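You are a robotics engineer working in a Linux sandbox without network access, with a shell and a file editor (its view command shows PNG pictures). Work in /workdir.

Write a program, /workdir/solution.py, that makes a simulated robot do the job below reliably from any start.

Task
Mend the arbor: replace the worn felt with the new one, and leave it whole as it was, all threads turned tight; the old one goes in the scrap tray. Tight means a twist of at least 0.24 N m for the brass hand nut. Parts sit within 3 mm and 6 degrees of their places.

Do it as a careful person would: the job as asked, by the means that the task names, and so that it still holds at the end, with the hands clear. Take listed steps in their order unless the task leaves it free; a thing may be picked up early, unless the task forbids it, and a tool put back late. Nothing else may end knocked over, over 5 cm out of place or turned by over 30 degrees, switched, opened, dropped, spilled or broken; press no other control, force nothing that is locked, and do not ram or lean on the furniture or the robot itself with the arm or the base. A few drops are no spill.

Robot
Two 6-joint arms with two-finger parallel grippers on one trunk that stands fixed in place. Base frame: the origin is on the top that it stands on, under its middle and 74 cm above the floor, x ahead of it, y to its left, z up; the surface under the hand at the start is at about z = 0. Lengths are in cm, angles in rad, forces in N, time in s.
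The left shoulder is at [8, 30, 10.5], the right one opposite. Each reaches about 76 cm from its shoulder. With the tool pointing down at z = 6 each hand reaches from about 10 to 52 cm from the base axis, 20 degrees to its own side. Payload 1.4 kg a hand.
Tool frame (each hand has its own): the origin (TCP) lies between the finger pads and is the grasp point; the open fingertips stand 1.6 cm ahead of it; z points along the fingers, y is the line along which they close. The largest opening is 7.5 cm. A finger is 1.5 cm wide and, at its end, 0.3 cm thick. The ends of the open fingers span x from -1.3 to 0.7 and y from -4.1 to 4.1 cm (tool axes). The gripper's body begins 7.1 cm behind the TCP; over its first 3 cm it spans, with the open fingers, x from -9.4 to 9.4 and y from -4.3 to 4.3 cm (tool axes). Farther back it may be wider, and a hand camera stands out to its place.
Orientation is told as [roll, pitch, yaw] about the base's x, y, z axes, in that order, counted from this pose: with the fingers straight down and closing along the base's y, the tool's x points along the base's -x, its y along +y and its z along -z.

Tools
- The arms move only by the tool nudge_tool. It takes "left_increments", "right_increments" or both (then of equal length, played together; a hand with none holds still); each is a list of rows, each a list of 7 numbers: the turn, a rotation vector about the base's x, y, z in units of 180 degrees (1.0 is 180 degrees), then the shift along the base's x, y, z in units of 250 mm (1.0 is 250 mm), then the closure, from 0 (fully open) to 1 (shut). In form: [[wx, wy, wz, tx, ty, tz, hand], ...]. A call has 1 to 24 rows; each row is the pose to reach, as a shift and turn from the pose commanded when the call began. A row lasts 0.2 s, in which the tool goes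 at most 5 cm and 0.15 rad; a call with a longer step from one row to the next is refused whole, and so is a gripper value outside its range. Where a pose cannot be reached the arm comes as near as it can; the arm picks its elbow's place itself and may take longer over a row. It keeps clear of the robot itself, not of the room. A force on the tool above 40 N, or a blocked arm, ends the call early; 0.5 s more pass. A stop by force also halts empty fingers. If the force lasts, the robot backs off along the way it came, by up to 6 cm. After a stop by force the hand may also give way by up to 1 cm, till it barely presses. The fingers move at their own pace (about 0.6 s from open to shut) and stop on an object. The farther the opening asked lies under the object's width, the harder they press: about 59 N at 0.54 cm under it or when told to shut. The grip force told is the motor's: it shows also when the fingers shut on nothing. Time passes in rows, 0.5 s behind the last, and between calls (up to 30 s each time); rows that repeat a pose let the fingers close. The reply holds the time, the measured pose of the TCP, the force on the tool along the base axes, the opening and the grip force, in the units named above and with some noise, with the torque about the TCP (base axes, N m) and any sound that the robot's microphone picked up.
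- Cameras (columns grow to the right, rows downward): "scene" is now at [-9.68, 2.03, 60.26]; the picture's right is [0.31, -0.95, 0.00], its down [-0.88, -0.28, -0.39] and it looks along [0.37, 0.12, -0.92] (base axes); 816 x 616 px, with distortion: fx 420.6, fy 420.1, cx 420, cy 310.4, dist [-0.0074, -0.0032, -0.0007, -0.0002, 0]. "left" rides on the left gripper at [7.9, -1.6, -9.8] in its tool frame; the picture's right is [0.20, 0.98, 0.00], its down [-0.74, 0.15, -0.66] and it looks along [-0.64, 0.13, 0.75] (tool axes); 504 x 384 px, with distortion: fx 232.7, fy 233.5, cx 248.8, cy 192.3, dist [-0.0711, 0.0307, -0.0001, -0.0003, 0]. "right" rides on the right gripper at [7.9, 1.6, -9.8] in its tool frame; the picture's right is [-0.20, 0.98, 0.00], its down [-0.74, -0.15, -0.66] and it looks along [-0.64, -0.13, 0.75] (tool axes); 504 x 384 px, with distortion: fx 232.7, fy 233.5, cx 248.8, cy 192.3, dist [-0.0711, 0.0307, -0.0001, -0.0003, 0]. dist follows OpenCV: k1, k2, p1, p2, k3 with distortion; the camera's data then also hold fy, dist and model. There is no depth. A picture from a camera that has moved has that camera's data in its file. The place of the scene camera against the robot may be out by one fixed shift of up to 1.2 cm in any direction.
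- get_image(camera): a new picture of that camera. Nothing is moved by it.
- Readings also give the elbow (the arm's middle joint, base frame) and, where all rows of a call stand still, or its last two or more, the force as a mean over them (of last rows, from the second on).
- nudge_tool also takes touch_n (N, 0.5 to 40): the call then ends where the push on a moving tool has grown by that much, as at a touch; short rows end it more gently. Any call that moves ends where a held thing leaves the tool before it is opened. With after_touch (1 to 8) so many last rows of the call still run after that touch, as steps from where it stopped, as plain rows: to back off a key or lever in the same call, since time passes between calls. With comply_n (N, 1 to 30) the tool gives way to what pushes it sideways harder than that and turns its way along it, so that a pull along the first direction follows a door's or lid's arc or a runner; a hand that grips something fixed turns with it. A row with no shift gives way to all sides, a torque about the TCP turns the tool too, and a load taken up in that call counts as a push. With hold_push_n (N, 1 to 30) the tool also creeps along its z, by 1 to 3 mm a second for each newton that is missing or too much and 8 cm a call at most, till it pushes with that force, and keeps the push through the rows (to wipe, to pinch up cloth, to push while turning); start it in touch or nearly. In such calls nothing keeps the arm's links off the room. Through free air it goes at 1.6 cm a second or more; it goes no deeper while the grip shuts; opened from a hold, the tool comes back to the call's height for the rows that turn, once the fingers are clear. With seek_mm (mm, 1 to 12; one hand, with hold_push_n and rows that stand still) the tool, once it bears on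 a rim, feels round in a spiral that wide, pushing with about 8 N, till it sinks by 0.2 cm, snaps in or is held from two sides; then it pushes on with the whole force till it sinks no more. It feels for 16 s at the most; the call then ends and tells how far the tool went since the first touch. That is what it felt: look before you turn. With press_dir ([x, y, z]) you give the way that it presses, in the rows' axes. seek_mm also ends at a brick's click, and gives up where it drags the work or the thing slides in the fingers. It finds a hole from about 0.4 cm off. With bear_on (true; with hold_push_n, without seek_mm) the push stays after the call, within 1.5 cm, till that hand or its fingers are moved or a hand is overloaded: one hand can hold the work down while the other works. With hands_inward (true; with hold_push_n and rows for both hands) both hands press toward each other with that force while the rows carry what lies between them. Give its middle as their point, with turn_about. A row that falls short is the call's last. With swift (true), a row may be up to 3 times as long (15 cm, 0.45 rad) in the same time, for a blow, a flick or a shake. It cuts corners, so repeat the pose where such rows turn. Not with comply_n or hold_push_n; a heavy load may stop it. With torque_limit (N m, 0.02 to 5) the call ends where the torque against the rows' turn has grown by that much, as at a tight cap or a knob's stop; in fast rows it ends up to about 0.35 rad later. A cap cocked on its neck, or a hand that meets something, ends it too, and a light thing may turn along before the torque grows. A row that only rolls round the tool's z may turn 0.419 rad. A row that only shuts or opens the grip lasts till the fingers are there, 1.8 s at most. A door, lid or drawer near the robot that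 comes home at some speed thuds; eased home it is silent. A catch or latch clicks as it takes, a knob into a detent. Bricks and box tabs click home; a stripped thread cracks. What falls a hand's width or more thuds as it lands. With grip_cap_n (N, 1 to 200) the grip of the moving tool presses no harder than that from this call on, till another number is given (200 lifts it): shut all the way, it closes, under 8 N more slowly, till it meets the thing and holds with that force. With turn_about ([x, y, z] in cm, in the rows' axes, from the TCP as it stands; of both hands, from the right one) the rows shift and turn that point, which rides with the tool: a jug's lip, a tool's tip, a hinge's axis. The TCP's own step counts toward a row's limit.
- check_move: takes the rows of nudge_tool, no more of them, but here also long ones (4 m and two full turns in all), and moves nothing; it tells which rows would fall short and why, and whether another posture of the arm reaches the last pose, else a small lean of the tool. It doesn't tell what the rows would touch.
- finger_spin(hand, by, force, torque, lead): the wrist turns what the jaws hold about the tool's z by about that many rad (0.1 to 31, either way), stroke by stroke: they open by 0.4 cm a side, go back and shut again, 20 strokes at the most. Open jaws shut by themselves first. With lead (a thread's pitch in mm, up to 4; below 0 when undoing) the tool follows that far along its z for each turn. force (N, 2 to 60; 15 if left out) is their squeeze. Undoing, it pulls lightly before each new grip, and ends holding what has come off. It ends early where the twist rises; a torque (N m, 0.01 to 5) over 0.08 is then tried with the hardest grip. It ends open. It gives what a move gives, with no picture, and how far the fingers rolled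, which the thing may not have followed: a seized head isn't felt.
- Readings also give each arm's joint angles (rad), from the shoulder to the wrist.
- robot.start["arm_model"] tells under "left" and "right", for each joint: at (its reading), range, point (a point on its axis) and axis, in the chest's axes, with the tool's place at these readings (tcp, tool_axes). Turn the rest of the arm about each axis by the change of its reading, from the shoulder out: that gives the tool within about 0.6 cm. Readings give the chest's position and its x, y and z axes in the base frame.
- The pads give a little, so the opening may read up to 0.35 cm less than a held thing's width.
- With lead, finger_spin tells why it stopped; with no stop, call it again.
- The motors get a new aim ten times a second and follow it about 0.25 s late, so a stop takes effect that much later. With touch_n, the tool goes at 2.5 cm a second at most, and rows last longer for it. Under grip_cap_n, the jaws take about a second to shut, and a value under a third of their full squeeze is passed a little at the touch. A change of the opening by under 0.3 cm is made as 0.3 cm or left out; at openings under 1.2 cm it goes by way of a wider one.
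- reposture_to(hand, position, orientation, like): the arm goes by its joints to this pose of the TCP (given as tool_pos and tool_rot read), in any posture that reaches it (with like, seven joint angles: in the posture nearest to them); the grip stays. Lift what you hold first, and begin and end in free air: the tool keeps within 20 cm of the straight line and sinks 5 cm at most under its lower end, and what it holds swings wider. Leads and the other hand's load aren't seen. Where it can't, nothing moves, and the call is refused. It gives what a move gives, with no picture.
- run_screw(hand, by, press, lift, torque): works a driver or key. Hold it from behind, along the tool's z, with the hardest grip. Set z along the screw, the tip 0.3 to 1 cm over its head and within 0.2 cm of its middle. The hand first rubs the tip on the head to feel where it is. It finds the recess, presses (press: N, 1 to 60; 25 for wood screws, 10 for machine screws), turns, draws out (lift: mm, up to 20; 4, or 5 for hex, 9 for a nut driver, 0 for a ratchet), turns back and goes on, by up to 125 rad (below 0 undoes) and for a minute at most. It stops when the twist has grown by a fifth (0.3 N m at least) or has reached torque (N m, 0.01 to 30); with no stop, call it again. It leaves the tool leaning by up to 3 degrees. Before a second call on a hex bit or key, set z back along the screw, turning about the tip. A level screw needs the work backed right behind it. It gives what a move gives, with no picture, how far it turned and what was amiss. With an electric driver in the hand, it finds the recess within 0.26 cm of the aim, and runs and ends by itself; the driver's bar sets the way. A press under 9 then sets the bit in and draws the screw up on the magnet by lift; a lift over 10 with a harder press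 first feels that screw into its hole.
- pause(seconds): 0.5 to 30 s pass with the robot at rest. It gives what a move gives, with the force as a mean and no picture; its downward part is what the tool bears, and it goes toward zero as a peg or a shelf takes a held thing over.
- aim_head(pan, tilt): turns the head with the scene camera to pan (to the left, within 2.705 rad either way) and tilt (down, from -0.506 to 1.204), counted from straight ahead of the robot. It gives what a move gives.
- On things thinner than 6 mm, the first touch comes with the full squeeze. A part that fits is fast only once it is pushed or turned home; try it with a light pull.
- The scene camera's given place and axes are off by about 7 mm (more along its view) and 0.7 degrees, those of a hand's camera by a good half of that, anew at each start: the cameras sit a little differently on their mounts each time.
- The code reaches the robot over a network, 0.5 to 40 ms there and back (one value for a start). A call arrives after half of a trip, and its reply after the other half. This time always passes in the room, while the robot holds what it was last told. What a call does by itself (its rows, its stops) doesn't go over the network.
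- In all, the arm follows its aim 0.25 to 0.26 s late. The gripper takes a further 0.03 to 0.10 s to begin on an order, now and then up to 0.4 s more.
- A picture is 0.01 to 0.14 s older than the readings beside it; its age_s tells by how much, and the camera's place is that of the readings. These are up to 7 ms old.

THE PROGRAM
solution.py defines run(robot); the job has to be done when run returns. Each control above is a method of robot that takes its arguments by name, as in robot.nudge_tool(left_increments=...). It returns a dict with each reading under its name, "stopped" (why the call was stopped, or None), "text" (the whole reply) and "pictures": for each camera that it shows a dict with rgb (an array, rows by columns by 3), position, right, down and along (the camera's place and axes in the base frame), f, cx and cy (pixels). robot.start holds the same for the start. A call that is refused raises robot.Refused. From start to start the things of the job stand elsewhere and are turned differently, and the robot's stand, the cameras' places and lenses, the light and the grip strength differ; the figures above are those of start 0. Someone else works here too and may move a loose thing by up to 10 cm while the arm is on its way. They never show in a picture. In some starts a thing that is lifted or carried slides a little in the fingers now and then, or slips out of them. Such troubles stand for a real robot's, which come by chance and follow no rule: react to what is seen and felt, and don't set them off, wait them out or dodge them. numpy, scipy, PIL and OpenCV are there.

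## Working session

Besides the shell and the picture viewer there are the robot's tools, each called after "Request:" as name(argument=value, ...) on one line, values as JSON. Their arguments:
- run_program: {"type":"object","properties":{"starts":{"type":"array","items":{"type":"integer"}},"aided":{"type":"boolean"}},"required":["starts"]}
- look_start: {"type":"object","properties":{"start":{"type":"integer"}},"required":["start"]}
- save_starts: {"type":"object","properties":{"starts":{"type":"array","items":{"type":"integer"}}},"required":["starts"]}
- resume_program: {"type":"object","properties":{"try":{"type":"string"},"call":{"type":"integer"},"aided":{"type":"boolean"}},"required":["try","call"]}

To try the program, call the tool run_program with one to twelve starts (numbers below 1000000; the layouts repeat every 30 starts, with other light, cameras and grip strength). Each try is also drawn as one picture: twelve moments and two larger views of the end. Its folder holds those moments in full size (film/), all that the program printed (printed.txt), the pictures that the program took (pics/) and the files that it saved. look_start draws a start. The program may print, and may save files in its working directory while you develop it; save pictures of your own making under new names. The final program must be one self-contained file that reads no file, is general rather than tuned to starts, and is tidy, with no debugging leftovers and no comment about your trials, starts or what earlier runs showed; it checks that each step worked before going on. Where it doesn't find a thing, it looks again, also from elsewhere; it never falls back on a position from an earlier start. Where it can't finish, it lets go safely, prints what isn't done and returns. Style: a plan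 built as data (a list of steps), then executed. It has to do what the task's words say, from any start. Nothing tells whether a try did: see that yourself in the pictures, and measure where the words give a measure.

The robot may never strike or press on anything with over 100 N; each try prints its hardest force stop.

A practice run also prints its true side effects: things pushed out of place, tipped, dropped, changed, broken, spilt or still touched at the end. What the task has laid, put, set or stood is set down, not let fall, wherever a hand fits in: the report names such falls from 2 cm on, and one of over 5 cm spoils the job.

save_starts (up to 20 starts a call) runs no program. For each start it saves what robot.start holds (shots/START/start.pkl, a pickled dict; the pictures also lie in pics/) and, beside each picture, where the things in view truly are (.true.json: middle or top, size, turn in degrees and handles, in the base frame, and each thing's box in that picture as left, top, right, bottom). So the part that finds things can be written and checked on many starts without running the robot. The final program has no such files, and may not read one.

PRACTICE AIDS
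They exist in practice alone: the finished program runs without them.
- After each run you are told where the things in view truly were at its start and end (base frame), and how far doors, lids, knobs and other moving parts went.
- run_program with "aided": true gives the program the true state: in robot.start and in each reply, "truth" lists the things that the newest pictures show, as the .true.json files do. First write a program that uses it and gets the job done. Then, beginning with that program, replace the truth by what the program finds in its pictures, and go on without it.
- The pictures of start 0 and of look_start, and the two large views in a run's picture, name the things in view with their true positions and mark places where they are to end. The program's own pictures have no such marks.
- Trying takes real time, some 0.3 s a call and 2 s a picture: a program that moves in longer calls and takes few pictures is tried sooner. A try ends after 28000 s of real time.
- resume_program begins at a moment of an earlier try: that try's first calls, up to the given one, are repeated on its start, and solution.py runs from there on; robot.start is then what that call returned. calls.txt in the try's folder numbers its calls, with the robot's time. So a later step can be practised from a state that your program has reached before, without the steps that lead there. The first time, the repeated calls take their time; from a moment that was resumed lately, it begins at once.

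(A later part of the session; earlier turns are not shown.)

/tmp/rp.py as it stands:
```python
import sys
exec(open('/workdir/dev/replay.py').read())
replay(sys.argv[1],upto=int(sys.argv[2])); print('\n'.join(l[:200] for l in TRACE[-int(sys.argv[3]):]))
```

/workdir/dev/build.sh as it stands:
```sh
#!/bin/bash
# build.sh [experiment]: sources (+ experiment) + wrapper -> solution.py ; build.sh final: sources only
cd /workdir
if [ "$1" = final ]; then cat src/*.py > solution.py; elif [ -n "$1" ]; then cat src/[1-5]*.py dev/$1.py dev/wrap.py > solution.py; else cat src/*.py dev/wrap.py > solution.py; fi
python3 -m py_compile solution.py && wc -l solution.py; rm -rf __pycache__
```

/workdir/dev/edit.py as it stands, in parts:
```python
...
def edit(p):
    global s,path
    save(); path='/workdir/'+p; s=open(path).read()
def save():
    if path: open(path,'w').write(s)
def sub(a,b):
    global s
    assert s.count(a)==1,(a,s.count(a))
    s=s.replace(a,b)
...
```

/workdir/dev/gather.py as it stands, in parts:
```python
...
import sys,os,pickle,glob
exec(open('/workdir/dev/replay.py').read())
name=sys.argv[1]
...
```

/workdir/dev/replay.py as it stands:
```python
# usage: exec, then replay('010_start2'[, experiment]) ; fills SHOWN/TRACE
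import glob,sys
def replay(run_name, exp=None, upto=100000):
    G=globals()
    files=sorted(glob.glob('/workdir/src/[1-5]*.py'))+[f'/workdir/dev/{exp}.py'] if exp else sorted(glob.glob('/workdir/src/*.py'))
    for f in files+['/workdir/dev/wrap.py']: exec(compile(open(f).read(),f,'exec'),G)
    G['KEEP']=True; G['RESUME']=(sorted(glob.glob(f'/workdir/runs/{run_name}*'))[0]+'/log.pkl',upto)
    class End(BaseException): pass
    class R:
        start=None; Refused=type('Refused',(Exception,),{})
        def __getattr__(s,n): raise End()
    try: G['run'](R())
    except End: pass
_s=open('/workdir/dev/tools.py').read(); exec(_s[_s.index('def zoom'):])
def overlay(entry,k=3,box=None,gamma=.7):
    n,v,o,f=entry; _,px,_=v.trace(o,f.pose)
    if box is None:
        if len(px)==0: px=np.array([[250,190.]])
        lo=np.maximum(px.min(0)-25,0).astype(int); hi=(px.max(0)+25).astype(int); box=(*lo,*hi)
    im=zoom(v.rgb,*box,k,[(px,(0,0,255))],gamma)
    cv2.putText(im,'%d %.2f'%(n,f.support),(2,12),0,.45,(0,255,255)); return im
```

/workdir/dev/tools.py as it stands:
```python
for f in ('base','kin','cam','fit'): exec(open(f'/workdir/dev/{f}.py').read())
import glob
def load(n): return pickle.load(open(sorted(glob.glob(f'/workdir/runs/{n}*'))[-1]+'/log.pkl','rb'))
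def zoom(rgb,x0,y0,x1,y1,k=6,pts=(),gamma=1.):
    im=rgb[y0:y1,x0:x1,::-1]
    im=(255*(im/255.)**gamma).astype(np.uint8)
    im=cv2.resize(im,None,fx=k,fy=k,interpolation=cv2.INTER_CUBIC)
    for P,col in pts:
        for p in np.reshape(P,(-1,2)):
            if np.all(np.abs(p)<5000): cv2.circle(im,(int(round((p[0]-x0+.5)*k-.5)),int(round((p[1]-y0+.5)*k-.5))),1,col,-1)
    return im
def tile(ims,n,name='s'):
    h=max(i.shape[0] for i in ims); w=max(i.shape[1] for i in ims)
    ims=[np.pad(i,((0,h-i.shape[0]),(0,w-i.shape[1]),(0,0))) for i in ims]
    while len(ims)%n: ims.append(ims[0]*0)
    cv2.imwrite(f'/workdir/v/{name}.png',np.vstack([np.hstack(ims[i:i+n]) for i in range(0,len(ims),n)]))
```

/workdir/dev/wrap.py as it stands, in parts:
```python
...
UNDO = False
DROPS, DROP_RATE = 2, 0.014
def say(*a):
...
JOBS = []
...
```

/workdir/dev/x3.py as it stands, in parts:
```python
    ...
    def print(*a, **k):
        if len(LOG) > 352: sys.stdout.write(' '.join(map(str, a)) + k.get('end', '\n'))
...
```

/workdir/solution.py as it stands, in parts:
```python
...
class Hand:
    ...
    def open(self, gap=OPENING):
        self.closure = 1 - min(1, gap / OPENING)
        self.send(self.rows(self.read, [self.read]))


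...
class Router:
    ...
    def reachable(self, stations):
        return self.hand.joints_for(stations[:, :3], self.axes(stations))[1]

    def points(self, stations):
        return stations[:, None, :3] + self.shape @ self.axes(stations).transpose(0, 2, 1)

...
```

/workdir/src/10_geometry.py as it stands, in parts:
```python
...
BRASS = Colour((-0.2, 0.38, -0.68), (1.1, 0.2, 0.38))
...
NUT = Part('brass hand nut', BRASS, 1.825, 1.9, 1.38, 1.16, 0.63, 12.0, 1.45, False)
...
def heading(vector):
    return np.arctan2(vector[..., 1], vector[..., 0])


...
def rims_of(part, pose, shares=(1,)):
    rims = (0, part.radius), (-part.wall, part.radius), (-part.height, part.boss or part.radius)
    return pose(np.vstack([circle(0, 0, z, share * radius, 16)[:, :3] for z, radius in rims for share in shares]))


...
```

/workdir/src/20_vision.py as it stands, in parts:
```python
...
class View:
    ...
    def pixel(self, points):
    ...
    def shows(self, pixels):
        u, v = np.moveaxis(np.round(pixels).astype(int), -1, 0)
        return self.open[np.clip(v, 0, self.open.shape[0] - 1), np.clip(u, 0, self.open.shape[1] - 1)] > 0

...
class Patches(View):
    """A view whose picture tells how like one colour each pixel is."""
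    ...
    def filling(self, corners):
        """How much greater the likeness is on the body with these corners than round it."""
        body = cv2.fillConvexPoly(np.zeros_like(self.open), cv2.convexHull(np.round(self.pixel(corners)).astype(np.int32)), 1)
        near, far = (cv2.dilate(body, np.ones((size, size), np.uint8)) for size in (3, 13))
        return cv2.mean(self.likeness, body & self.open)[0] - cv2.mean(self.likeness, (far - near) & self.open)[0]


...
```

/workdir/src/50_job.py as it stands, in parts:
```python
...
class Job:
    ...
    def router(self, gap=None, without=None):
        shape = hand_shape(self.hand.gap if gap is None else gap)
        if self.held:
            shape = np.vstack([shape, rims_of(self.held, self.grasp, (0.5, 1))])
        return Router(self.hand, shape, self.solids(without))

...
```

```bash
cd /workdir; awk 'length>132 {print FILENAME": "FNR": "length}' src/*.py; cat dev/resume.sh; sed -i 's/^DROPS, DROP_RATE = 2,/DROPS, DROP_RATE = 0,/' dev/wrap.py; dev/build.sh; dev/resume.sh 057_start2003 172; grep ^RESUME solution.py; sed -n 170,177p runs/057_start2003/calls.txt; grep -c DROPPED runs/057_start2003/trace.txt
```

```text
src/50_job.py: 307: 134
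#!/bin/bash
# resume.sh RUN CALL : make the built solution replay that run's log up to the call
cd /workdir; d=$(ls -d runs/$1* | tail -1)
sed -i "s#^RESUME = None#RESUME = ('/workdir/$d/log.pkl', $2)#" solution.py; grep -n "^$2 " $d/calls.txt; tail -1 $d/calls.txt
1792 solution.py
172:172 306.4 s nudge_tool
222 351.9 s get_image
RESUME = ('/workdir/runs/057_start2003/log.pkl', 172)
170 302.5 s get_image
171 304.4 s nudge_tool
172 306.4 s nudge_tool
173 307.9 s nudge_tool
174 308.0 s get_image
175 309.7 s check_move
176 315.0 s nudge_tool
177 315.0 s get_image
1
```

Request:
resume_program(try="057_start2003", call=173, aided=true)

```text
start 2003: the program ran to its end; ended at 717 s after 212 calls; force stops 0; side effects: none; picture: runs/058_start2003/film.png
truly, at the start (base frame, cm): new felt middle [19.3, 20.7, 1.3], turned 142.0 degrees; steel flange middle [19.0, 7.0, 11.5], turned -90.0 degrees; brass hand nut middle [19.0, 7.0, 12.9], turned -90.0 degrees; worn felt middle [19.0, 7.0, 9.7], turned -90.0 degrees; tray top [15.0, -10.0, 0.4], turned -90.0 degrees; leaflet middle [45.1, 16.5, 13.3], turned -110.0 degrees; dial gauge middle [23.0, 50.0, 6.2], turned -90.0 degrees; gauge holder middle [23.0, 50.0, 2.4], turned -90.0 degrees; scrap tray middle [15.0, -10.0, 1.5], turned -90.0 degrees; black clamp knob middle [9.0, 45.0, 1.1], turned 90.0 degrees; leaflet middle [41.9, 68.0, 13.3], turned -90.0 degrees; blue gauge arm middle [10.4, 53.0, 1.2], turned -86.0 degrees
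truly, at the end (base frame, cm): new felt middle [19.0, 7.0, 9.6], turned -171.0 degrees; steel flange middle [19.0, 7.0, 11.4], turned -68.0 degrees; brass hand nut middle [19.0, 7.0, 12.9], turned 111.0 degrees; worn felt middle [15.0, -9.9, 1.7], turned -130.0 degrees; tray top [15.0, -10.0, 0.4], turned -90.0 degrees; leaflet middle [45.1, 16.5, 13.3], turned -110.0 degrees; dial gauge middle [23.0, 50.0, 6.2], turned -90.0 degrees; gauge holder middle [23.0, 50.0, 2.4], turned -90.0 degrees; black clamp knob middle [9.0, 45.0, 1.1], turned 90.0 degrees; scrap tray middle [15.0, -10.0, 1.5], turned -90.0 degrees; blue gauge arm middle [10.4, 53.0, 1.2], turned -86.0 degrees; leaflet middle [41.9, 68.0, 13.3], turned -90.0 degrees
put the new felt on the spindle: the part slipped out of the fingers
put the new felt on the spindle: the new felt lies askew in the fingers
The arbor is mended.
calls 385 real 379 cpu 36 troubles ['TROUBLE in travel the part slipped out of the fingers []', 'TROUBLE in check_grasp the new felt lies askew in the fingers [(0.39, 96), (0.33, 95), (0.']
```

```bash
cd /workdir; sed -n 307p src/50_job.py; python3 /tmp/rp.py 057_start1032 223 4; dev/build.sh; dev/resume.sh 057_start1032 223; sed -n 223,228p runs/057_start1032/calls.txt;  grep -c DROPPED runs/057_start1032/trace.txt
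```

```text
        usable = (room > 0.1) & (router.points(stations)[..., 2].min(1) > -0.1) & router.reachable(stations) & router.reachable(above)
unscrew the nut and lay it aside: the part slipped out of the fingers
screw the nut down: the part slipped out of the fingers
calls 224 real 25 cpu 26 troubles ['TROUBLE in set_down the part slipped out of the fingers []', 'TROUBLE in travel the part slipped out of the fingers []']
  #222 t366 n1 d [0. 0. 0.] w0.00 -> [19.39  6.99 17.32] yaw0.618 F [-0.2, 0.1, 0.0] Mz -0.02 gap 7.51
on_spindle brass hand nut
 travel (19.08,6.81,17.10,0)
   #223 t370 n12 d [-0.33  0.1  -0.13] w-1.60 -> [19.05  7.11 17.27] yaw-0.983 F [-0.9, 2.4, -1.6] Mz 0.0 gap 7.51
1792 solution.py
223:223 365.5 s nudge_tool
377 553.1 s nudge_tool
223 365.5 s nudge_tool
224 366.4 s nudge_tool
225 369.8 s nudge_tool
226 369.8 s get_image
227 369.9 s get_image
228 370.0 s get_image
2
```

Request:
resume_program(try="057_start1032", call=225, aided=true)

```text
start 1032: the program ran to its end; ended at 740 s after 209 calls; force stops 0; side effects: none; picture: runs/059_start1032/film.png
truly, at the start (base frame, cm): new felt middle [26.2, -0.5, 1.3], turned -84.0 degrees; steel flange middle [19.0, 7.0, 11.5], turned -90.0 degrees; brass hand nut middle [19.0, 7.0, 12.9], turned -90.0 degrees; worn felt middle [19.0, 7.0, 9.7], turned -90.0 degrees; tray top [15.0, -10.0, 0.4], turned -90.0 degrees; gauge holder middle [23.0, 50.0, 2.4], turned -90.0 degrees; leaflet middle [45.6, 6.7, 13.3], turned -94.0 degrees; black clamp knob middle [9.0, 45.0, 1.1], turned 90.0 degrees; blue gauge arm middle [10.4, 53.0, 1.2], turned -86.0 degrees; scrap tray middle [15.0, -10.0, 1.5], turned -90.0 degrees; leaflet middle [41.9, 68.0, 13.3], turned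 -90.0 degrees
truly, at the end (base frame, cm): new felt middle [19.0, 7.0, 9.6], turned -129.0 degrees; steel flange middle [19.0, 7.0, 11.4], turned -96.0 degrees; brass hand nut middle [19.0, 7.0, 12.9], turned -72.0 degrees; worn felt middle [15.6, -10.2, 1.7], turned -129.0 degrees; tray top [15.0, -10.0, 0.4], turned -90.0 degrees; leaflet middle [45.6, 6.7, 13.3], turned -94.0 degrees; dial gauge middle [23.0, 50.0, 6.2], turned -90.0 degrees; gauge holder middle [23.0, 50.0, 2.4], turned -90.0 degrees; black clamp knob middle [9.0, 45.0, 1.1], turned 90.0 degrees; scrap tray middle [15.0, -10.0, 1.5], turned -90.0 degrees; blue gauge arm middle [10.4, 53.0, 1.2], turned -86.0 degrees
unscrew the nut and lay it aside: the part slipped out of the fingers
screw the nut down: the part slipped out of the fingers
screw the nut down: the brass hand nut lies slanted in the fingers
screw the nut down: the brass hand nut lies slanted in the fingers
screw the nut down: the brass hand nut lies slanted in the fingers
The arbor is mended.
calls 433 real 360 cpu 43 troubles ['TROUBLE in set_down the part slipped out of the fingers []', 'TROUBLE in travel the part slipped out of the fingers []']
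```

```bash
cd /workdir; cat > /tmp/e.py <<'E'
exec(open('/workdir/dev/edit.py').read())
edit('src/50_job.py')
sub("""        usable = (room > 0.1) & (router.points(stations)[..., 2].min(1) > -0.1) & router.reachable(stations) & router.reachable(above)
""","""        lowest = router.points(stations)[..., 2].min(1)
        usable = (room > 0.1) & (lowest > -0.1) & router.reachable(stations) & router.reachable(above)
""")
save()
E
python3 /tmp/e.py; sed -i 's/^DROPS, DROP_RATE = 0,/DROPS, DROP_RATE = 2,/' dev/wrap.py; dev/build.sh; grep "^RESUME\|^DROPS" solution.py
```

```text
1793 solution.py
RESUME = None
DROPS, DROP_RATE = 2, 0.014
```

Request:
run_program(starts=[2010,2011,2012,2013,2014,2015,2016,2017,2018,2019,2020,2021], aided=true)

```text
start 2010: the program ran to its end; ended at 744 s after 448 calls; force stops 0; side effects: none; picture: runs/060_start2010/film.png
truly, at the start (base frame, cm): new felt middle [18.1, 21.3, 1.3], turned -82.0 degrees; steel flange middle [19.0, 7.0, 11.5], turned -90.0 degrees; brass hand nut middle [19.0, 7.0, 12.9], turned -90.0 degrees; worn felt middle [19.0, 7.0, 9.7], turned -90.0 degrees; tray top [15.0, -10.0, 0.4], turned -90.0 degrees; leaflet middle [38.0, -5.1, 13.3], turned -81.0 degrees; dial gauge middle [23.0, 50.0, 6.2], turned -90.0 degrees; scrap tray middle [15.0, -10.0, 1.5], turned -90.0 degrees; gauge holder middle [23.0, 50.0, 2.4], turned -90.0 degrees; black clamp knob middle [9.0, 45.0, 1.1], turned 90.0 degrees; leaflet middle [41.9, 68.0, 13.3], turned -90.0 degrees; blue gauge arm middle [10.4, 53.0, 1.2], turned -86.0 degrees
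truly, at the end (base frame, cm): new felt middle [19.0, 7.0, 9.6], turned -170.0 degrees; steel flange middle [19.0, 7.0, 11.4], turned -140.0 degrees; brass hand nut middle [19.0, 7.0, 12.9], turned -139.0 degrees; worn felt middle [14.4, -10.8, 1.7], turned -118.0 degrees; tray top [15.0, -10.0, 0.4], turned -90.0 degrees; dial gauge middle [23.0, 50.0, 6.2], turned -90.0 degrees; gauge holder middle [23.0, 50.0, 2.4], turned -90.0 degrees; leaflet middle [38.0, -5.1, 13.3], turned -81.0 degrees; scrap tray middle [15.0, -10.0, 1.5], turned -90.0 degrees; black clamp knob middle [9.0, 45.0, 1.1], turned 90.0 degrees; blue gauge arm middle [10.4, 53.0, 1.2], turned -86.0 degrees; granite gauge stand middle [18.0, 68.0, 9.1], turned -90.0 degrees; leaflet middle [41.9, 68.0, 13.3], turned -90.0 degrees
unscrew the nut and lay it aside: the part slipped out of the fingers
unscrew the nut and lay it aside: the brass hand nut lies slanted in the fingers
take off the flange and lay it aside: the part slipped out of the fingers
take off the flange and lay it aside: the part slipped out of the fingers
take off the flange and lay it aside: the part slipped out of the fingers
put the flange back: the part slipped out of the fingers
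The arbor is mended.
calls 448 real 846 cpu 43 troubles ['TROUBLE in come_above the part slipped out of the fingers []', 'TROUBLE in come_above the part slipped out of the fingers []', 'TROUBLE in pick_up the part slipped out of the fingers [(0.95, 84), (0.92, 84), (0.24, 38)', 'TROUBLE in pick_up the part slipped out of the fingers [(0.1, 86), (0.35, 55), (0.08, 61)]', 'TROUBLE in travel the part slipped out of the fingers []']

start 2011: the program ran to its end; ended at 632 s after 373 calls; force stops 0; side effects: none; picture: runs/060_start2011/film.png
truly, at the start (base frame, cm): new felt middle [16.3, 22.6, 1.3], turned 7.0 degrees; steel flange middle [19.0, 7.0, 11.5], turned -90.0 degrees; brass hand nut middle [19.0, 7.0, 12.9], turned -90.0 degrees; worn felt middle [19.0, 7.0, 9.7], turned -90.0 degrees; tray top [15.0, -10.0, 0.4], turned -90.0 degrees; dial gauge middle [23.0, 50.0, 6.2], turned -90.0 degrees; gauge holder middle [23.0, 50.0, 2.4], turned -90.0 degrees; leaflet middle [43.0, -1.9, 13.3], turned -83.0 degrees; scrap tray middle [15.0, -10.0, 1.5], turned -90.0 degrees; black clamp knob middle [9.0, 45.0, 1.1], turned 90.0 degrees; leaflet middle [41.9, 68.0, 13.3], turned -90.0 degrees; blue gauge arm middle [10.4, 53.0, 1.2], turned -86.0 degrees; granite gauge stand middle [18.0, 68.0, 9.1], turned -90.0 degrees
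truly, at the end (base frame, cm): new felt middle [19.0, 7.0, 9.6], turned -58.0 degrees; steel flange middle [19.0, 7.0, 11.4], turned 66.0 degrees; brass hand nut middle [19.0, 7.0, 12.9], turned 164.0 degrees; worn felt middle [15.1, -10.1, 1.7], turned -107.0 degrees; tray top [15.0, -10.0, 0.4], turned -90.0 degrees; dial gauge middle [23.0, 50.0, 6.2], turned -90.0 degrees; gauge holder middle [23.0, 50.0, 2.4], turned -90.0 degrees; black clamp knob middle [9.0, 45.0, 1.1], turned 90.0 degrees; leaflet middle [43.0, -1.9, 13.3], turned -83.0 degrees; blue gauge arm middle [10.4, 53.0, 1.2], turned -86.0 degrees; scrap tray middle [15.0, -10.0, 1.5], turned -90.0 degrees; granite gauge stand middle [18.0, 68.0, 9.1], turned -90.0 degrees; leaflet middle [41.9, 68.0, 13.3], turned -90.0 degrees
take off the flange and lay it aside: the part slipped out of the fingers
put the flange back: the part slipped out of the fingers
The arbor is mended.
calls 372 real 765 cpu 28 troubles ['TROUBLE in set_down the part slipped out of the fingers []', 'TROUBLE in steer the part slipped out of the fingers [(0.88, 88), (0.88, 88), (0.89, 144)]']

start 2012: the program ran to its end; ended at 704 s after 415 calls; force stops 0; side effects: none; picture: runs/060_start2012/film.png
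truly, at the start (base frame, cm): new felt middle [25.6, 18.8, 1.3], turned -44.0 degrees; steel flange middle [19.0, 7.0, 11.5], turned -90.0 degrees; brass hand nut middle [19.0, 7.0, 12.9], turned -90.0 degrees; worn felt middle [19.0, 7.0, 9.7], turned -90.0 degrees; tray top [15.0, -10.0, 0.4], turned -90.0 degrees; gauge holder middle [23.0, 50.0, 2.4], turned -90.0 degrees; black clamp knob middle [9.0, 45.0, 1.1], turned 90.0 degrees; leaflet middle [45.6, 4.5, 13.3], turned -90.0 degrees; blue gauge arm middle [10.4, 53.0, 1.2], turned -86.0 degrees; scrap tray middle [15.0, -10.0, 1.5], turned -90.0 degrees; leaflet middle [41.9, 68.0, 13.3], turned -90.0 degrees; granite gauge stand middle [18.0, 68.0, 9.1], turned -90.0 degrees
truly, at the end (base frame, cm): new felt middle [19.0, 7.0, 9.6], turned -80.0 degrees; steel flange middle [19.0, 7.0, 11.4], turned -105.0 degrees; brass hand nut middle [19.0, 7.0, 12.9], turned -166.0 degrees; worn felt middle [15.1, -9.9, 1.7], turned -130.0 degrees; tray top [15.0, -10.0, 0.4], turned -90.0 degrees; leaflet middle [45.6, 4.5, 13.3], turned -90.0 degrees; dial gauge middle [23.0, 50.0, 6.2], turned -90.0 degrees; gauge holder middle [23.0, 50.0, 2.4], turned -90.0 degrees; black clamp knob middle [9.0, 45.0, 1.1], turned 90.0 degrees; scrap tray middle [15.0, -10.0, 1.5], turned -90.0 degrees; blue gauge arm middle [10.4, 53.0, 1.2], turned -86.0 degrees
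put the new felt on the spindle: the part slipped out of the fingers
put the new felt on the spindle: the part slipped out of the fingers
put the new felt on the spindle: the part slipped out of the fingers
put the new felt on the spindle: the new felt is not where it should be
The arbor is mended.
calls 414 real 790 cpu 44 troubles ['TROUBLE in travel the part slipped out of the fingers []', 'TROUBLE in pick_up the part slipped out of the fingers [(0.97, 118), (0.26, 117), (0.4, 11', 'TROUBLE in pick_up the part slipped out of the fingers [(0.24, 90), (0.73, 104), (0.9, 103', 'TROUBLE in pick_up the new felt is not where it should be [(0.53, 58), (0.44, 62), (0.42, ']

start 2013: the program ran to its end; ended at 1058 s after 704 calls; force stops 0; side effects: none; picture: runs/060_start2013/film.png
truly, at the start (base frame, cm): new felt middle [13.0, 14.7, 1.3], turned 17.0 degrees; steel flange middle [19.0, 7.0, 11.5], turned -90.0 degrees; brass hand nut middle [19.0, 7.0, 12.9], turned -90.0 degrees; worn felt middle [19.0, 7.0, 9.7], turned -90.0 degrees; tray top [15.0, -10.0, 0.4], turned -90.0 degrees; dial gauge middle [23.0, 50.0, 6.2], turned -90.0 degrees; gauge holder middle [23.0, 50.0, 2.4], turned -90.0 degrees; black clamp knob middle [9.0, 45.0, 1.1], turned 90.0 degrees; leaflet middle [45.7, 3.1, 13.3], turned -90.0 degrees; blue gauge arm middle [10.4, 53.0, 1.2], turned -86.0 degrees; scrap tray middle [15.0, -10.0, 1.5], turned -90.0 degrees; leaflet middle [41.9, 68.0, 13.3], turned -90.0 degrees
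truly, at the end (base frame, cm): new felt middle [19.0, 7.0, 9.6], turned -141.0 degrees; steel flange middle [19.0, 7.0, 11.4], turned -111.0 degrees; brass hand nut middle [19.0, 7.0, 12.9], turned 18.0 degrees; worn felt middle [15.2, -9.8, 1.7], turned -108.0 degrees; tray top [15.0, -10.0, 0.4], turned -90.0 degrees; dial gauge middle [23.0, 50.0, 6.2], turned -90.0 degrees; gauge holder middle [23.0, 50.0, 2.4], turned -90.0 degrees; black clamp knob middle [9.0, 45.0, 1.1], turned 90.0 degrees; leaflet middle [45.7, 3.1, 13.3], turned -90.0 degrees; scrap tray middle [15.0, -10.0, 1.5], turned -90.0 degrees; leaflet middle [41.9, 68.0, 13.3], turned -90.0 degrees
unscrew the nut and lay it aside: the part slipped out of the fingers
unscrew the nut and lay it aside: the brass hand nut lies slanted in the fingers
take off the flange and lay it aside: the part slipped out of the fingers
take off the flange and lay it aside: the part slipped out of the fingers
put the new felt on the spindle: the new felt lies slanted in the fingers
put the new felt on the spindle: the new felt lies slanted in the fingers
put the new felt on the spindle: the new felt lies slanted in the fingers
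tighten the nut: the nut does not stay tight
tighten the nut: the nut does not stay tight
The arbor is mended.
calls 703 real 1365 cpu 54 troubles ['TROUBLE in come_above the part slipped out of the fingers []', 'TROUBLE in come_above the part slipped out of the fingers []', 'TROUBLE in come_above the part slipped out of the fingers []']

start 2014: the program ran to its end; ended at 736 s after 414 calls; force stops 0; side effects: none; picture: runs/060_start2014/film.png
truly, at the start (base frame, cm): new felt middle [19.2, 21.1, 1.3], turned 13.0 degrees; steel flange middle [19.0, 7.0, 11.5], turned -90.0 degrees; brass hand nut middle [19.0, 7.0, 12.9], turned -90.0 degrees; worn felt middle [19.0, 7.0, 9.7], turned -90.0 degrees; tray top [15.0, -10.0, 0.4], turned -90.0 degrees; dial gauge middle [23.0, 50.0, 6.2], turned -90.0 degrees; gauge holder middle [23.0, 50.0, 2.4], turned -90.0 degrees; leaflet middle [40.4, 1.3, 13.3], turned -100.0 degrees; scrap tray middle [15.0, -10.0, 1.5], turned -90.0 degrees; black clamp knob middle [9.0, 45.0, 1.1], turned 90.0 degrees; leaflet middle [41.9, 68.0, 13.3], turned -90.0 degrees; blue gauge arm middle [10.4, 53.0, 1.2], turned -86.0 degrees; granite gauge stand middle [18.0, 68.0, 9.1], turned -90.0 degrees
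truly, at the end (base frame, cm): new felt middle [19.0, 7.0, 9.6], turned -52.0 degrees; steel flange middle [19.0, 7.0, 11.4], turned -87.0 degrees; brass hand nut middle [19.0, 7.0, 12.9], turned 45.0 degrees; worn felt middle [15.0, -10.2, 1.7], turned -130.0 degrees; tray top [15.0, -10.0, 0.4], turned -90.0 degrees; leaflet middle [40.4, 1.3, 13.3], turned -100.0 degrees; dial gauge middle [23.0, 50.0, 6.2], turned -90.0 degrees; gauge holder middle [23.0, 50.0, 2.4], turned -90.0 degrees; black clamp knob middle [9.0, 45.0, 1.1], turned 90.0 degrees; scrap tray middle [15.0, -10.0, 1.5], turned -90.0 degrees; blue gauge arm middle [10.4, 53.0, 1.2], turned -86.0 degrees
unscrew the nut and lay it aside: the part slipped out of the fingers
unscrew the nut and lay it aside: the brass hand nut lies slanted in the fingers
put the flange back: the part slipped out of the fingers
put the flange back: the part slipped out of the fingers
The arbor is mended.
calls 413 real 876 cpu 61 troubles ['TROUBLE in come_above the part slipped out of the fingers []', 'TROUBLE in enter_spindle the part slipped out of the fingers [(0.94, 88), (0.94, 88), (0.9', 'TROUBLE in steer the part slipped out of the fingers [(0.88, 90), (0.89, 90), (0.94, 147)]']

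start 2015: the program ran to its end; ended at 583 s after 332 calls; force stops 0; side effects: none; picture: runs/060_start2015/film.png
truly, at the start (base frame, cm): new felt middle [24.2, 28.2, 1.3], turned 32.0 degrees; steel flange middle [19.0, 7.0, 11.5], turned -90.0 degrees; brass hand nut middle [19.0, 7.0, 12.9], turned -90.0 degrees; worn felt middle [19.0, 7.0, 9.7], turned -90.0 degrees; tray top [15.0, -10.0, 0.4], turned -90.0 degrees; gauge holder middle [23.0, 50.0, 2.4], turned -90.0 degrees; leaflet middle [40.3, 3.7, 13.3], turned -93.0 degrees; black clamp knob middle [9.0, 45.0, 1.1], turned 90.0 degrees; blue gauge arm middle [10.4, 53.0, 1.2], turned -86.0 degrees; scrap tray middle [15.0, -10.0, 1.5], turned -90.0 degrees; leaflet middle [41.9, 68.0, 13.3], turned -90.0 degrees; granite gauge stand middle [18.0, 68.0, 9.1], turned -90.0 degrees
truly, at the end (base frame, cm): new felt middle [19.0, 7.0, 9.6], turned -13.0 degrees; steel flange middle [19.0, 7.0, 11.4], turned -100.0 degrees; brass hand nut middle [19.0, 7.0, 12.9], turned -169.0 degrees; worn felt middle [14.9, -10.2, 1.7], turned -111.0 degrees; tray top [15.0, -10.0, 0.4], turned -90.0 degrees; leaflet middle [40.3, 3.7, 13.3], turned -93.0 degrees; gauge holder middle [23.0, 50.0, 2.4], turned -90.0 degrees; black clamp knob middle [9.0, 45.0, 1.1], turned 90.0 degrees; scrap tray middle [15.0, -10.0, 1.5], turned -90.0 degrees; blue gauge arm middle [10.4, 53.0, 1.2], turned -86.0 degrees
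put the new felt on the spindle: the new felt is not where it should be
The arbor is mended.
calls 333 real 682 cpu 25 troubles ['TROUBLE in steer the new felt is not where it should be [(0.1, 161), (0.2, 118), (0.15, 16']

start 2016: the program ran to its end; ended at 554 s after 377 calls; force stops 0; side effects: none; picture: runs/060_start2016/film.png
truly, at the start (base frame, cm): new felt middle [26.2, 25.4, 1.3], turned -79.0 degrees; steel flange middle [19.0, 7.0, 11.5], turned -90.0 degrees; brass hand nut middle [19.0, 7.0, 12.9], turned -90.0 degrees; worn felt middle [19.0, 7.0, 9.7], turned -90.0 degrees; tray top [15.0, -10.0, 0.4], turned -90.0 degrees; gauge holder middle [23.0, 50.0, 2.4], turned -90.0 degrees; black clamp knob middle [9.0, 45.0, 1.1], turned 90.0 degrees; leaflet middle [45.1, 4.1, 13.3], turned -86.0 degrees; blue gauge arm middle [10.4, 53.0, 1.2], turned -86.0 degrees; scrap tray middle [15.0, -10.0, 1.5], turned -90.0 degrees; leaflet middle [41.9, 68.0, 13.3], turned -90.0 degrees; granite gauge stand middle [18.0, 68.0, 9.1], turned -90.0 degrees
truly, at the end (base frame, cm): new felt middle [19.0, 7.0, 9.7], turned -69.0 degrees; steel flange middle [19.0, 7.0, 11.5], turned -77.0 degrees; brass hand nut middle [32.6, 21.5, 1.8], turned 38.0 degrees; worn felt middle [15.3, -9.9, 1.7], turned -108.0 degrees; tray top [15.0, -10.0, 0.4], turned -90.0 degrees; leaflet middle [45.1, 4.1, 13.3], turned -86.0 degrees; dial gauge middle [23.0, 50.0, 6.2], turned -90.0 degrees; gauge holder middle [23.0, 50.0, 2.4], turned -90.0 degrees; scrap tray middle [15.0, -10.0, 1.5], turned -90.0 degrees; blue gauge arm middle [10.4, 53.0, 1.2], turned -86.0 degrees
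unscrew the nut and lay it aside: the part slipped out of the fingers
unscrew the nut and lay it aside: the part slipped out of the fingers
unscrew the nut and lay it aside: the part slipped out of the fingers
screw the nut down: the part slipped out of the fingers
screw the nut down: the brass hand nut is not where it should be
screw the nut down: the brass hand nut is not where it should be
screw the nut down: the hand cannot get down there
screw the nut down: the brass hand nut is not where it should be
screw the nut down: the brass hand nut lies otherwise than it seemed
screw the nut down: the brass hand nut is not where it should be
screw the nut down: the brass hand nut is not where it should be
screw the nut down: the brass hand nut is not where it should be
screw the nut down: the brass hand nut is not where it should be
screw the nut down: the brass hand nut is not where it should be
screw the nut down: the brass hand nut is not where it should be
screw the nut down: the brass hand nut is not where it should be
screw the nut down: the brass hand nut is not where it should be
screw the nut down: the brass hand nut is not where it should be
Not done: screw the nut down; tighten the nut; take the hand away
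calls 376 real 641 cpu 68 troubles ['TROUBLE in come_above the part slipped out of the fingers []', 'TROUBLE in turn_nut the part slipped out of the fingers []', 'TROUBLE in come_above the part slipped out of the fingers []', 'TROUBLE in travel the part slipped out of the fingers []', 'TROUBLE in steer the brass hand nut is not where it should be [(0.39, 51), (0.41, 56), (0.', 'TROUBLE in steer the brass hand nut is not where it should be [(0.67, 57), (0.56, 57), (0.']

start 2017: the program ran to its end; ended at 613 s after 365 calls; force stops 0; side effects: none; picture: runs/060_start2017/film.png
truly, at the start (base frame, cm): new felt middle [26.5, 2.5, 1.3], turned 17.0 degrees; steel flange middle [19.0, 7.0, 11.5], turned -90.0 degrees; brass hand nut middle [19.0, 7.0, 12.9], turned -90.0 degrees; worn felt middle [19.0, 7.0, 9.7], turned -90.0 degrees; tray top [15.0, -10.0, 0.4], turned -90.0 degrees; leaflet middle [44.1, 16.0, 13.3], turned -89.0 degrees; gauge holder middle [23.0, 50.0, 2.4], turned -90.0 degrees; black clamp knob middle [9.0, 45.0, 1.1], turned 90.0 degrees; blue gauge arm middle [10.4, 53.0, 1.2], turned -86.0 degrees; scrap tray middle [15.0, -10.0, 1.5], turned -90.0 degrees; leaflet middle [41.9, 68.0, 13.3], turned -90.0 degrees; granite gauge stand middle [18.0, 68.0, 9.1], turned -90.0 degrees
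truly, at the end (base frame, cm): new felt middle [19.0, 7.0, 9.6], turned -49.0 degrees; steel flange middle [19.0, 7.0, 11.4], turned -26.0 degrees; brass hand nut middle [19.0, 7.0, 12.9], turned 131.0 degrees; worn felt middle [15.1, -10.1, 1.7], turned -106.0 degrees; tray top [15.0, -10.0, 0.4], turned -90.0 degrees; leaflet middle [44.1, 16.0, 13.3], turned -89.0 degrees; dial gauge middle [23.0, 50.0, 6.2], turned -90.0 degrees; gauge holder middle [23.0, 50.0, 2.4], turned -90.0 degrees; black clamp knob middle [9.0, 45.0, 1.1], turned 90.0 degrees; scrap tray middle [15.0, -10.0, 1.5], turned -90.0 degrees; blue gauge arm middle [10.4, 53.0, 1.2], turned -86.0 degrees
screw the nut down: the part slipped out of the fingers
screw the nut down: the part slipped out of the fingers
The arbor is mended.
calls 364 real 737 cpu 26 troubles ['TROUBLE in travel the part slipped out of the fingers []', 'TROUBLE in enter_spindle the part slipped out of the fingers [(0.93, 75), (0.92, 75), (0.9']

start 2018: the program ran to its end; ended at 823 s after 527 calls; force stops 0; side effects: none; picture: runs/060_start2018/film.png
truly, at the start (base frame, cm): new felt middle [11.8, 13.5, 1.3], turned -159.0 degrees; steel flange middle [19.0, 7.0, 11.5], turned -90.0 degrees; brass hand nut middle [19.0, 7.0, 12.9], turned -90.0 degrees; worn felt middle [19.0, 7.0, 9.7], turned -90.0 degrees; tray top [15.0, -10.0, 0.4], turned -90.0 degrees; dial gauge middle [23.0, 50.0, 6.2], turned -90.0 degrees; gauge holder middle [23.0, 50.0, 2.4], turned -90.0 degrees; black clamp knob middle [9.0, 45.0, 1.1], turned 90.0 degrees; blue gauge arm middle [10.4, 53.0, 1.2], turned -86.0 degrees; leaflet middle [41.9, 68.0, 13.3], turned -90.0 degrees; scrap tray middle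 [15.0, -10.0, 1.5], turned -90.0 degrees; leaflet middle [41.5, 5.6, 13.3], turned -82.0 degrees; granite gauge stand middle [18.0, 68.0, 9.1], turned -90.0 degrees
truly, at the end (base frame, cm): new felt middle [19.0, 7.0, 9.6], turned -53.0 degrees; steel flange middle [19.0, 7.0, 11.4], turned -87.0 degrees; brass hand nut middle [19.0, 7.0, 12.9], turned -57.0 degrees; worn felt middle [14.9, -10.3, 1.7], turned -109.0 degrees; tray top [15.0, -10.0, 0.4], turned -90.0 degrees; leaflet middle [41.5, 5.6, 13.3], turned -82.0 degrees; dial gauge middle [23.0, 50.0, 6.2], turned -90.0 degrees; gauge holder middle [23.0, 50.0, 2.4], turned -90.0 degrees; scrap tray middle [15.0, -10.0, 1.5], turned -90.0 degrees; blue gauge arm middle [10.4, 53.0, 1.2], turned -86.0 degrees
put the worn felt in the scrap tray: the part slipped out of the fingers
put the new felt on the spindle: the part slipped out of the fingers
put the flange back: the steel flange is not where it should be
tighten the nut: the nut does not stay tight
The arbor is mended.
calls 526 real 1122 cpu 29 troubles ['TROUBLE in lift_off the part slipped out of the fingers []', 'TROUBLE in steer the steel flange is not where it should be [(0.12, 115), (0.23, 107), (0.']

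start 2019: the program ran to its end; ended at 837 s after 519 calls; force stops 0; side effects: none; picture: runs/060_start2019/film.png
truly, at the start (base frame, cm): new felt middle [23.9, 21.9, 1.3], turned 114.0 degrees; steel flange middle [19.0, 7.0, 11.5], turned -90.0 degrees; brass hand nut middle [19.0, 7.0, 12.9], turned -90.0 degrees; worn felt middle [19.0, 7.0, 9.7], turned -90.0 degrees; tray top [15.0, -10.0, 0.4], turned -90.0 degrees; leaflet middle [42.4, 17.3, 13.3], turned -83.0 degrees; gauge holder middle [23.0, 50.0, 2.4], turned -90.0 degrees; black clamp knob middle [9.0, 45.0, 1.1], turned 90.0 degrees; blue gauge arm middle [10.4, 53.0, 1.2], turned -86.0 degrees; scrap tray middle [15.0, -10.0, 1.5], turned -90.0 degrees; leaflet middle [41.9, 68.0, 13.3], turned -90.0 degrees; granite gauge stand middle [18.0, 68.0, 9.1], turned -90.0 degrees
truly, at the end (base frame, cm): new felt middle [19.0, 7.0, 9.6], turned 129.0 degrees; steel flange middle [19.0, 7.0, 11.4], turned -85.0 degrees; brass hand nut middle [19.0, 7.0, 12.9], turned -77.0 degrees; worn felt middle [15.0, -10.2, 1.7], turned -131.0 degrees; tray top [15.0, -10.0, 0.4], turned -90.0 degrees; leaflet middle [42.4, 17.3, 13.3], turned -83.0 degrees; dial gauge middle [23.0, 50.0, 6.2], turned -90.0 degrees; black clamp knob middle [9.0, 45.0, 1.1], turned 90.0 degrees; gauge holder middle [23.0, 50.0, 2.4], turned -90.0 degrees; scrap tray middle [15.0, -10.0, 1.5], turned -90.0 degrees; blue gauge arm middle [10.4, 53.0, 1.2], turned -86.0 degrees
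put the worn felt in the scrap tray: the part slipped out of the fingers
put the new felt on the spindle: the part slipped out of the fingers
tighten the nut: the nut does not stay tight
The arbor is mended.
calls 518 real 1103 cpu 27 troubles ['TROUBLE in lift_off the part slipped out of the fingers []']

start 2020: the program ran to its end; ended at 678 s after 401 calls; force stops 0; side effects: none; picture: runs/060_start2020/film.png
truly, at the start (base frame, cm): new felt middle [22.2, 28.3, 1.3], turned -115.0 degrees; steel flange middle [19.0, 7.0, 11.5], turned -90.0 degrees; brass hand nut middle [19.0, 7.0, 12.9], turned -90.0 degrees; worn felt middle [19.0, 7.0, 9.7], turned -90.0 degrees; tray top [15.0, -10.0, 0.4], turned -90.0 degrees; dial gauge middle [23.0, 50.0, 6.2], turned -90.0 degrees; gauge holder middle [23.0, 50.0, 2.4], turned -90.0 degrees; leaflet middle [38.7, 0.5, 13.3], turned -89.0 degrees; scrap tray middle [15.0, -10.0, 1.5], turned -90.0 degrees; black clamp knob middle [9.0, 45.0, 1.1], turned 90.0 degrees; leaflet middle [41.9, 68.0, 13.3], turned -90.0 degrees; blue gauge arm middle [10.4, 53.0, 1.2], turned -86.0 degrees; granite gauge stand middle [18.0, 68.0, 9.1], turned -90.0 degrees
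truly, at the end (base frame, cm): new felt middle [19.0, 7.0, 9.6], turned 162.0 degrees; steel flange middle [19.0, 7.0, 11.4], turned -92.0 degrees; brass hand nut middle [19.0, 7.0, 12.9], turned -80.0 degrees; worn felt middle [14.9, -10.3, 1.7], turned -111.0 degrees; tray top [15.0, -10.0, 0.4], turned -90.0 degrees; leaflet middle [38.7, 0.5, 13.3], turned -89.0 degrees; dial gauge middle [23.0, 50.0, 6.2], turned -90.0 degrees; gauge holder middle [23.0, 50.0, 2.4], turned -90.0 degrees; scrap tray middle [15.0, -10.0, 1.5], turned -90.0 degrees; blue gauge arm middle [10.4, 53.0, 1.2], turned -86.0 degrees
screw the nut down: the part slipped out of the fingers
screw the nut down: the brass hand nut lies slanted in the fingers
screw the nut down: the brass hand nut lies slanted in the fingers
The arbor is mended.
calls 401 real 775 cpu 33 troubles ['TROUBLE in travel the part slipped out of the fingers []']

start 2021: the program ran to its end; ended at 653 s after 371 calls; force stops 0; side effects: none; picture: runs/060_start2021/film.png
truly, at the start (base frame, cm): new felt middle [18.7, 18.3, 1.3], turned 60.0 degrees; steel flange middle [19.0, 7.0, 11.5], turned -90.0 degrees; brass hand nut middle [19.0, 7.0, 12.9], turned -90.0 degrees; worn felt middle [19.0, 7.0, 9.7], turned -90.0 degrees; tray top [15.0, -10.0, 0.4], turned -90.0 degrees; leaflet middle [45.0, 14.6, 13.3], turned -82.0 degrees; gauge holder middle [23.0, 50.0, 2.4], turned -90.0 degrees; black clamp knob middle [9.0, 45.0, 1.1], turned 90.0 degrees; blue gauge arm middle [10.4, 53.0, 1.2], turned -86.0 degrees; scrap tray middle [15.0, -10.0, 1.5], turned -90.0 degrees; leaflet middle [41.9, 68.0, 13.3], turned -90.0 degrees; granite gauge stand middle [18.0, 68.0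, 9.1], turned -90.0 degrees
truly, at the end (base frame, cm): new felt middle [19.0, 7.0, 9.6], turned -142.0 degrees; steel flange middle [19.0, 7.0, 11.4], turned -85.0 degrees; brass hand nut middle [19.0, 7.0, 12.9], turned 161.0 degrees; worn felt middle [15.1, -10.1, 1.7], turned -107.0 degrees; tray top [15.0, -10.0, 0.4], turned -90.0 degrees; leaflet middle [45.0, 14.6, 13.3], turned -82.0 degrees; dial gauge middle [23.0, 50.0, 6.2], turned -90.0 degrees; gauge holder middle [23.0, 50.0, 2.4], turned -90.0 degrees; black clamp knob middle [9.0, 45.0, 1.1], turned 90.0 degrees; scrap tray middle [15.0, -10.0, 1.5], turned -90.0 degrees; blue gauge arm middle [10.4, 53.0, 1.2], turned -86.0 degrees
put the new felt on the spindle: the part slipped out of the fingers
put the new felt on the spindle: the part slipped out of the fingers
The arbor is mended.
calls 370 real 829 cpu 26 troubles ['TROUBLE in travel the part slipped out of the fingers []', 'TROUBLE in enter_spindle the part slipped out of the fingers [(0.93, 85), (0.93, 85), (0.9']
```

```bash
cd /workdir; n=$(grep -n "TROUBLE in travel" runs/060_start2016/trace.txt | head -1 | cut -d: -f1); sed -n "$((n-1)),\$p" runs/060_start2016/trace.txt | grep -v "come_above\| n[0-9]* d .*Mz [-0-9.]* gap [0-9.]*$\|^recover\|^pick_up\|come_to_pick brass" | cut -c1-150 | head -64
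```

```text
   #255 t410 n13 d [  2.05 -12.08   9.94] w0.83 -> [20.16 13.28 15.21] yaw0.524 F [1.8, -1.2, 1.7] Mz -0.02 gap 0.49 stopped in row 8 (left hand): the
   TROUBLE in travel the part slipped out of the fingers []
 #258 pic left [('brass', [32.6, 21.5, 1.8], 90)]
 find brass hand nut None [(0.64, 50), (0.63, 49), (0.63, 35)] 98
 #259 pic scene
 find brass hand nut [32.5  20.54  1.89] axis[0.58 0.54 0.61] [(0.7, 66), (0.67, 54), (0.64, 67)] 78
 come_to_pick = ([31.5  20.16  2.93  0.71 -0.7 ],0.80)
   #263 pic left
   find brass hand nut None [(0.65, 40), (0.64, 50), (0.63, 41)] 38
   TROUBLE in steer the brass hand nut is not where it should be [(0.39, 51), (0.41, 56), (0.44, 45)]
 #265 pic left
 find brass hand nut None [(0.69, 32), (0.68, 31), (0.67, 30)] 38
 #266 pic scene
 find brass hand nut None [(0.69, 68), (0.69, 49), (0.66, 53)] 78
 #268 pic left
 find brass hand nut [32.41 21.83  1.87] axis[ 0.62 -0.78 -0.03] [(0.68, 87), (0.63, 86), (0.6, 92)] 58
 come_to_pick = ([31.59 22.53  2.92 -0.41 -0.7 ],0.80)
   #272 pic left
   find brass hand nut None [(0.78, 55), (0.76, 84), (0.71, 56)] 58
   TROUBLE in steer the brass hand nut is not where it should be [(0.67, 57), (0.56, 57), (0.6, 65)]
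 #274 pic left
 find brass hand nut None [(0.81, 88), (0.75, 55), (0.72, 87)] 78
 #275 pic scene
 find brass hand nut None [(0.84, 57), (0.75, 52), (0.74, 61)] 98
 #277 pic left
 find brass hand nut [32.64 21.77  1.96] axis[ 0.57 -0.78  0.27] [(0.72, 93), (0.67, 93), (0.67, 92)] 58
 #280 pic left
 find brass hand nut None [(0.16, 134), (0.15, 136), (0.15, 136)] 40
 #281 pic scene
 find brass hand nut None [(0.34, 131), (0.31, 145), (0.31, 131)] 20
 #283 pic left
 find brass hand nut [32.38 22.    1.86] axis[ 0.66 -0.75 -0.01] [(0.65, 94), (0.65, 92), (0.58, 93)] 58
 come_to_pick = ([31.56 22.69  2.91 -0.41 -0.7 ],0.80)
   #287 pic left
   find brass hand nut None [(0.66, 59), (0.62, 48), (0.6, 65)] 38
   TROUBLE in steer the brass hand nut is not where it should be [(0.2, 82), (0.34, 96), (0.36, 73)]
 #289 pic left
 find brass hand nut None [(0.59, 66), (0.58, 85), (0.56, 68)] 58
 #290 pic scene
 find brass hand nut None [(0.46, 136), (0.44, 111), (0.4, 131)] 60
 #292 pic left
 find brass hand nut [32.28 21.94  1.91] axis[ 0.65 -0.76 -0.  ] [(0.66, 95), (0.64, 95), (0.62, 102)] 58
 come_to_pick = ([31.54 22.71  2.95 -0.51 -0.7 ],0.80)
   #296 pic left
   find brass hand nut [31.49 22.56  2.  ] axis[0.3  0.72 0.62] [(0.6, 60), (0.53, 74), (0.5, 62)] 38
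   TROUBLE in steer the brass hand nut lies otherwise than it seemed [(0.48, 62), (0.6, 60), (0.43, 84)]
 come_to_pick = ([31.56 22.69  3.49 -1.73  0.  ],0.80)
   #301 pic left
   TROUBLE in steer the brass hand nut is not where it should be []
 #303 pic left
 #304 pic scene
 find brass hand nut None [(0.31, 131), (0.3, 129), (0.27, 147)] 20
 #306 pic left
 find brass hand nut [32.35 21.97  1.94] axis[ 0.62 -0.78 -0.  ] [(0.68, 98), (0.68, 98), (0.67, 92)] 58
 come_to_pick = ([31.47 22.58  2.98 -0.3  -0.7 ],0.80)
   #310 pic left
   find brass hand nut None [(0.63, 59), (0.62, 61), (0.6, 60)] 38
   TROUBLE in steer the brass hand nut is not where it should be [(0.4, 58), (0.63, 59), (0.56, 79)]
 #312 pic left
 find brass hand nut None [(0.37, 41), (0.3, 57), (0.29, 45)] 40
 #313 pic scene
 find brass hand nut None [(0.39, 131), (0.35, 131), (0.29, 139)] 40
 #315 pic left
 find brass hand nut None [(0.16, 116), (0.15, 123), (0.15, 117)] 20
```

```bash
cd /workdir; cat > /tmp/o2.py <<'E'
exec(open('/workdir/dev/replay.py').read())
replay('060_start2016',upto=290)
print('leaflet',JOBS[0].leaflet.p,heading(JOBS[0].leaflet.R[:,0]))
ims=[]
for n in (258,263,268,272,274,287):
    es=[e for e in SHOWN if e[0]==n and type(e[1]) is View]
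    e=max(es,key=lambda e:e[3].support)
    v=e[1]; P=Patches(v,BRASS)
    rims=rims_of(NUT,e[3].pose)
    c=v.pixel(np.array([[32.4,21.9,1.8]]))[0].astype(int)
    box=(max(0,c[0]-55),max(0,c[1]-55),max(0,c[0]-55)+110,max(0,c[1]-55)+110)
    print(n,round(e[3].support,2),round(P.filling(rims),2),P.shows(P.pixel(rims)).mean())
    v.rgb=np.clip(v.rgb,0,255).astype(np.uint8); P.rgb=(P.rgb*.7+70*(1-v.open)[...,None]).astype(np.uint8)
    ims.append(cv2.resize(np.vstack([overlay(e,3,box,1.),overlay((n,P,e[2],e[3]),3,box,1.)]),(280,560)))
cv2.imwrite('/tmp/o1.png',np.hstack(ims))
E
python3 /tmp/o2.py | tail -7
```

```text
leaflet [35.74  3.6   0.  ] 0.05383513399735662
258 0.64 0.81 0.375
263 0.65 0.57 0.2708333333333333
268 0.68 0.82 0.8333333333333334
272 0.76 0.73 0.5416666666666666
274 0.81 0.75 0.5416666666666666
287 0.62 0.65 0.2916666666666667
```

View /tmp/o1.png

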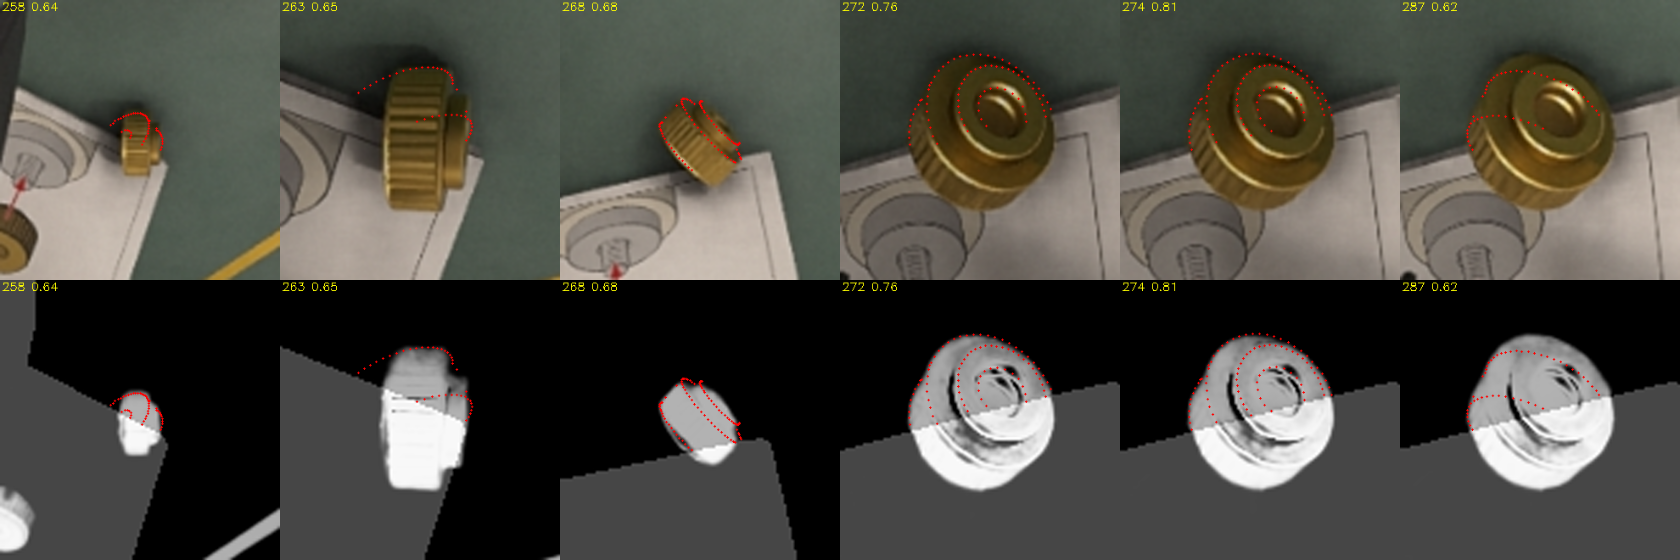

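```bash
cd /workdir; (ls runs | grep "^060" | xargs -P 2 -n 1 timeout 500 python3 dev/gather.py 2>&1 | grep "^06" | tr '\n' ' ')
```

```text
060_start2011 87 060_start2010 110 060_start2012 104 060_start2013 150 060_start2015 75 060_start2014 101 060_start2017 86 060_start2018 109 
```

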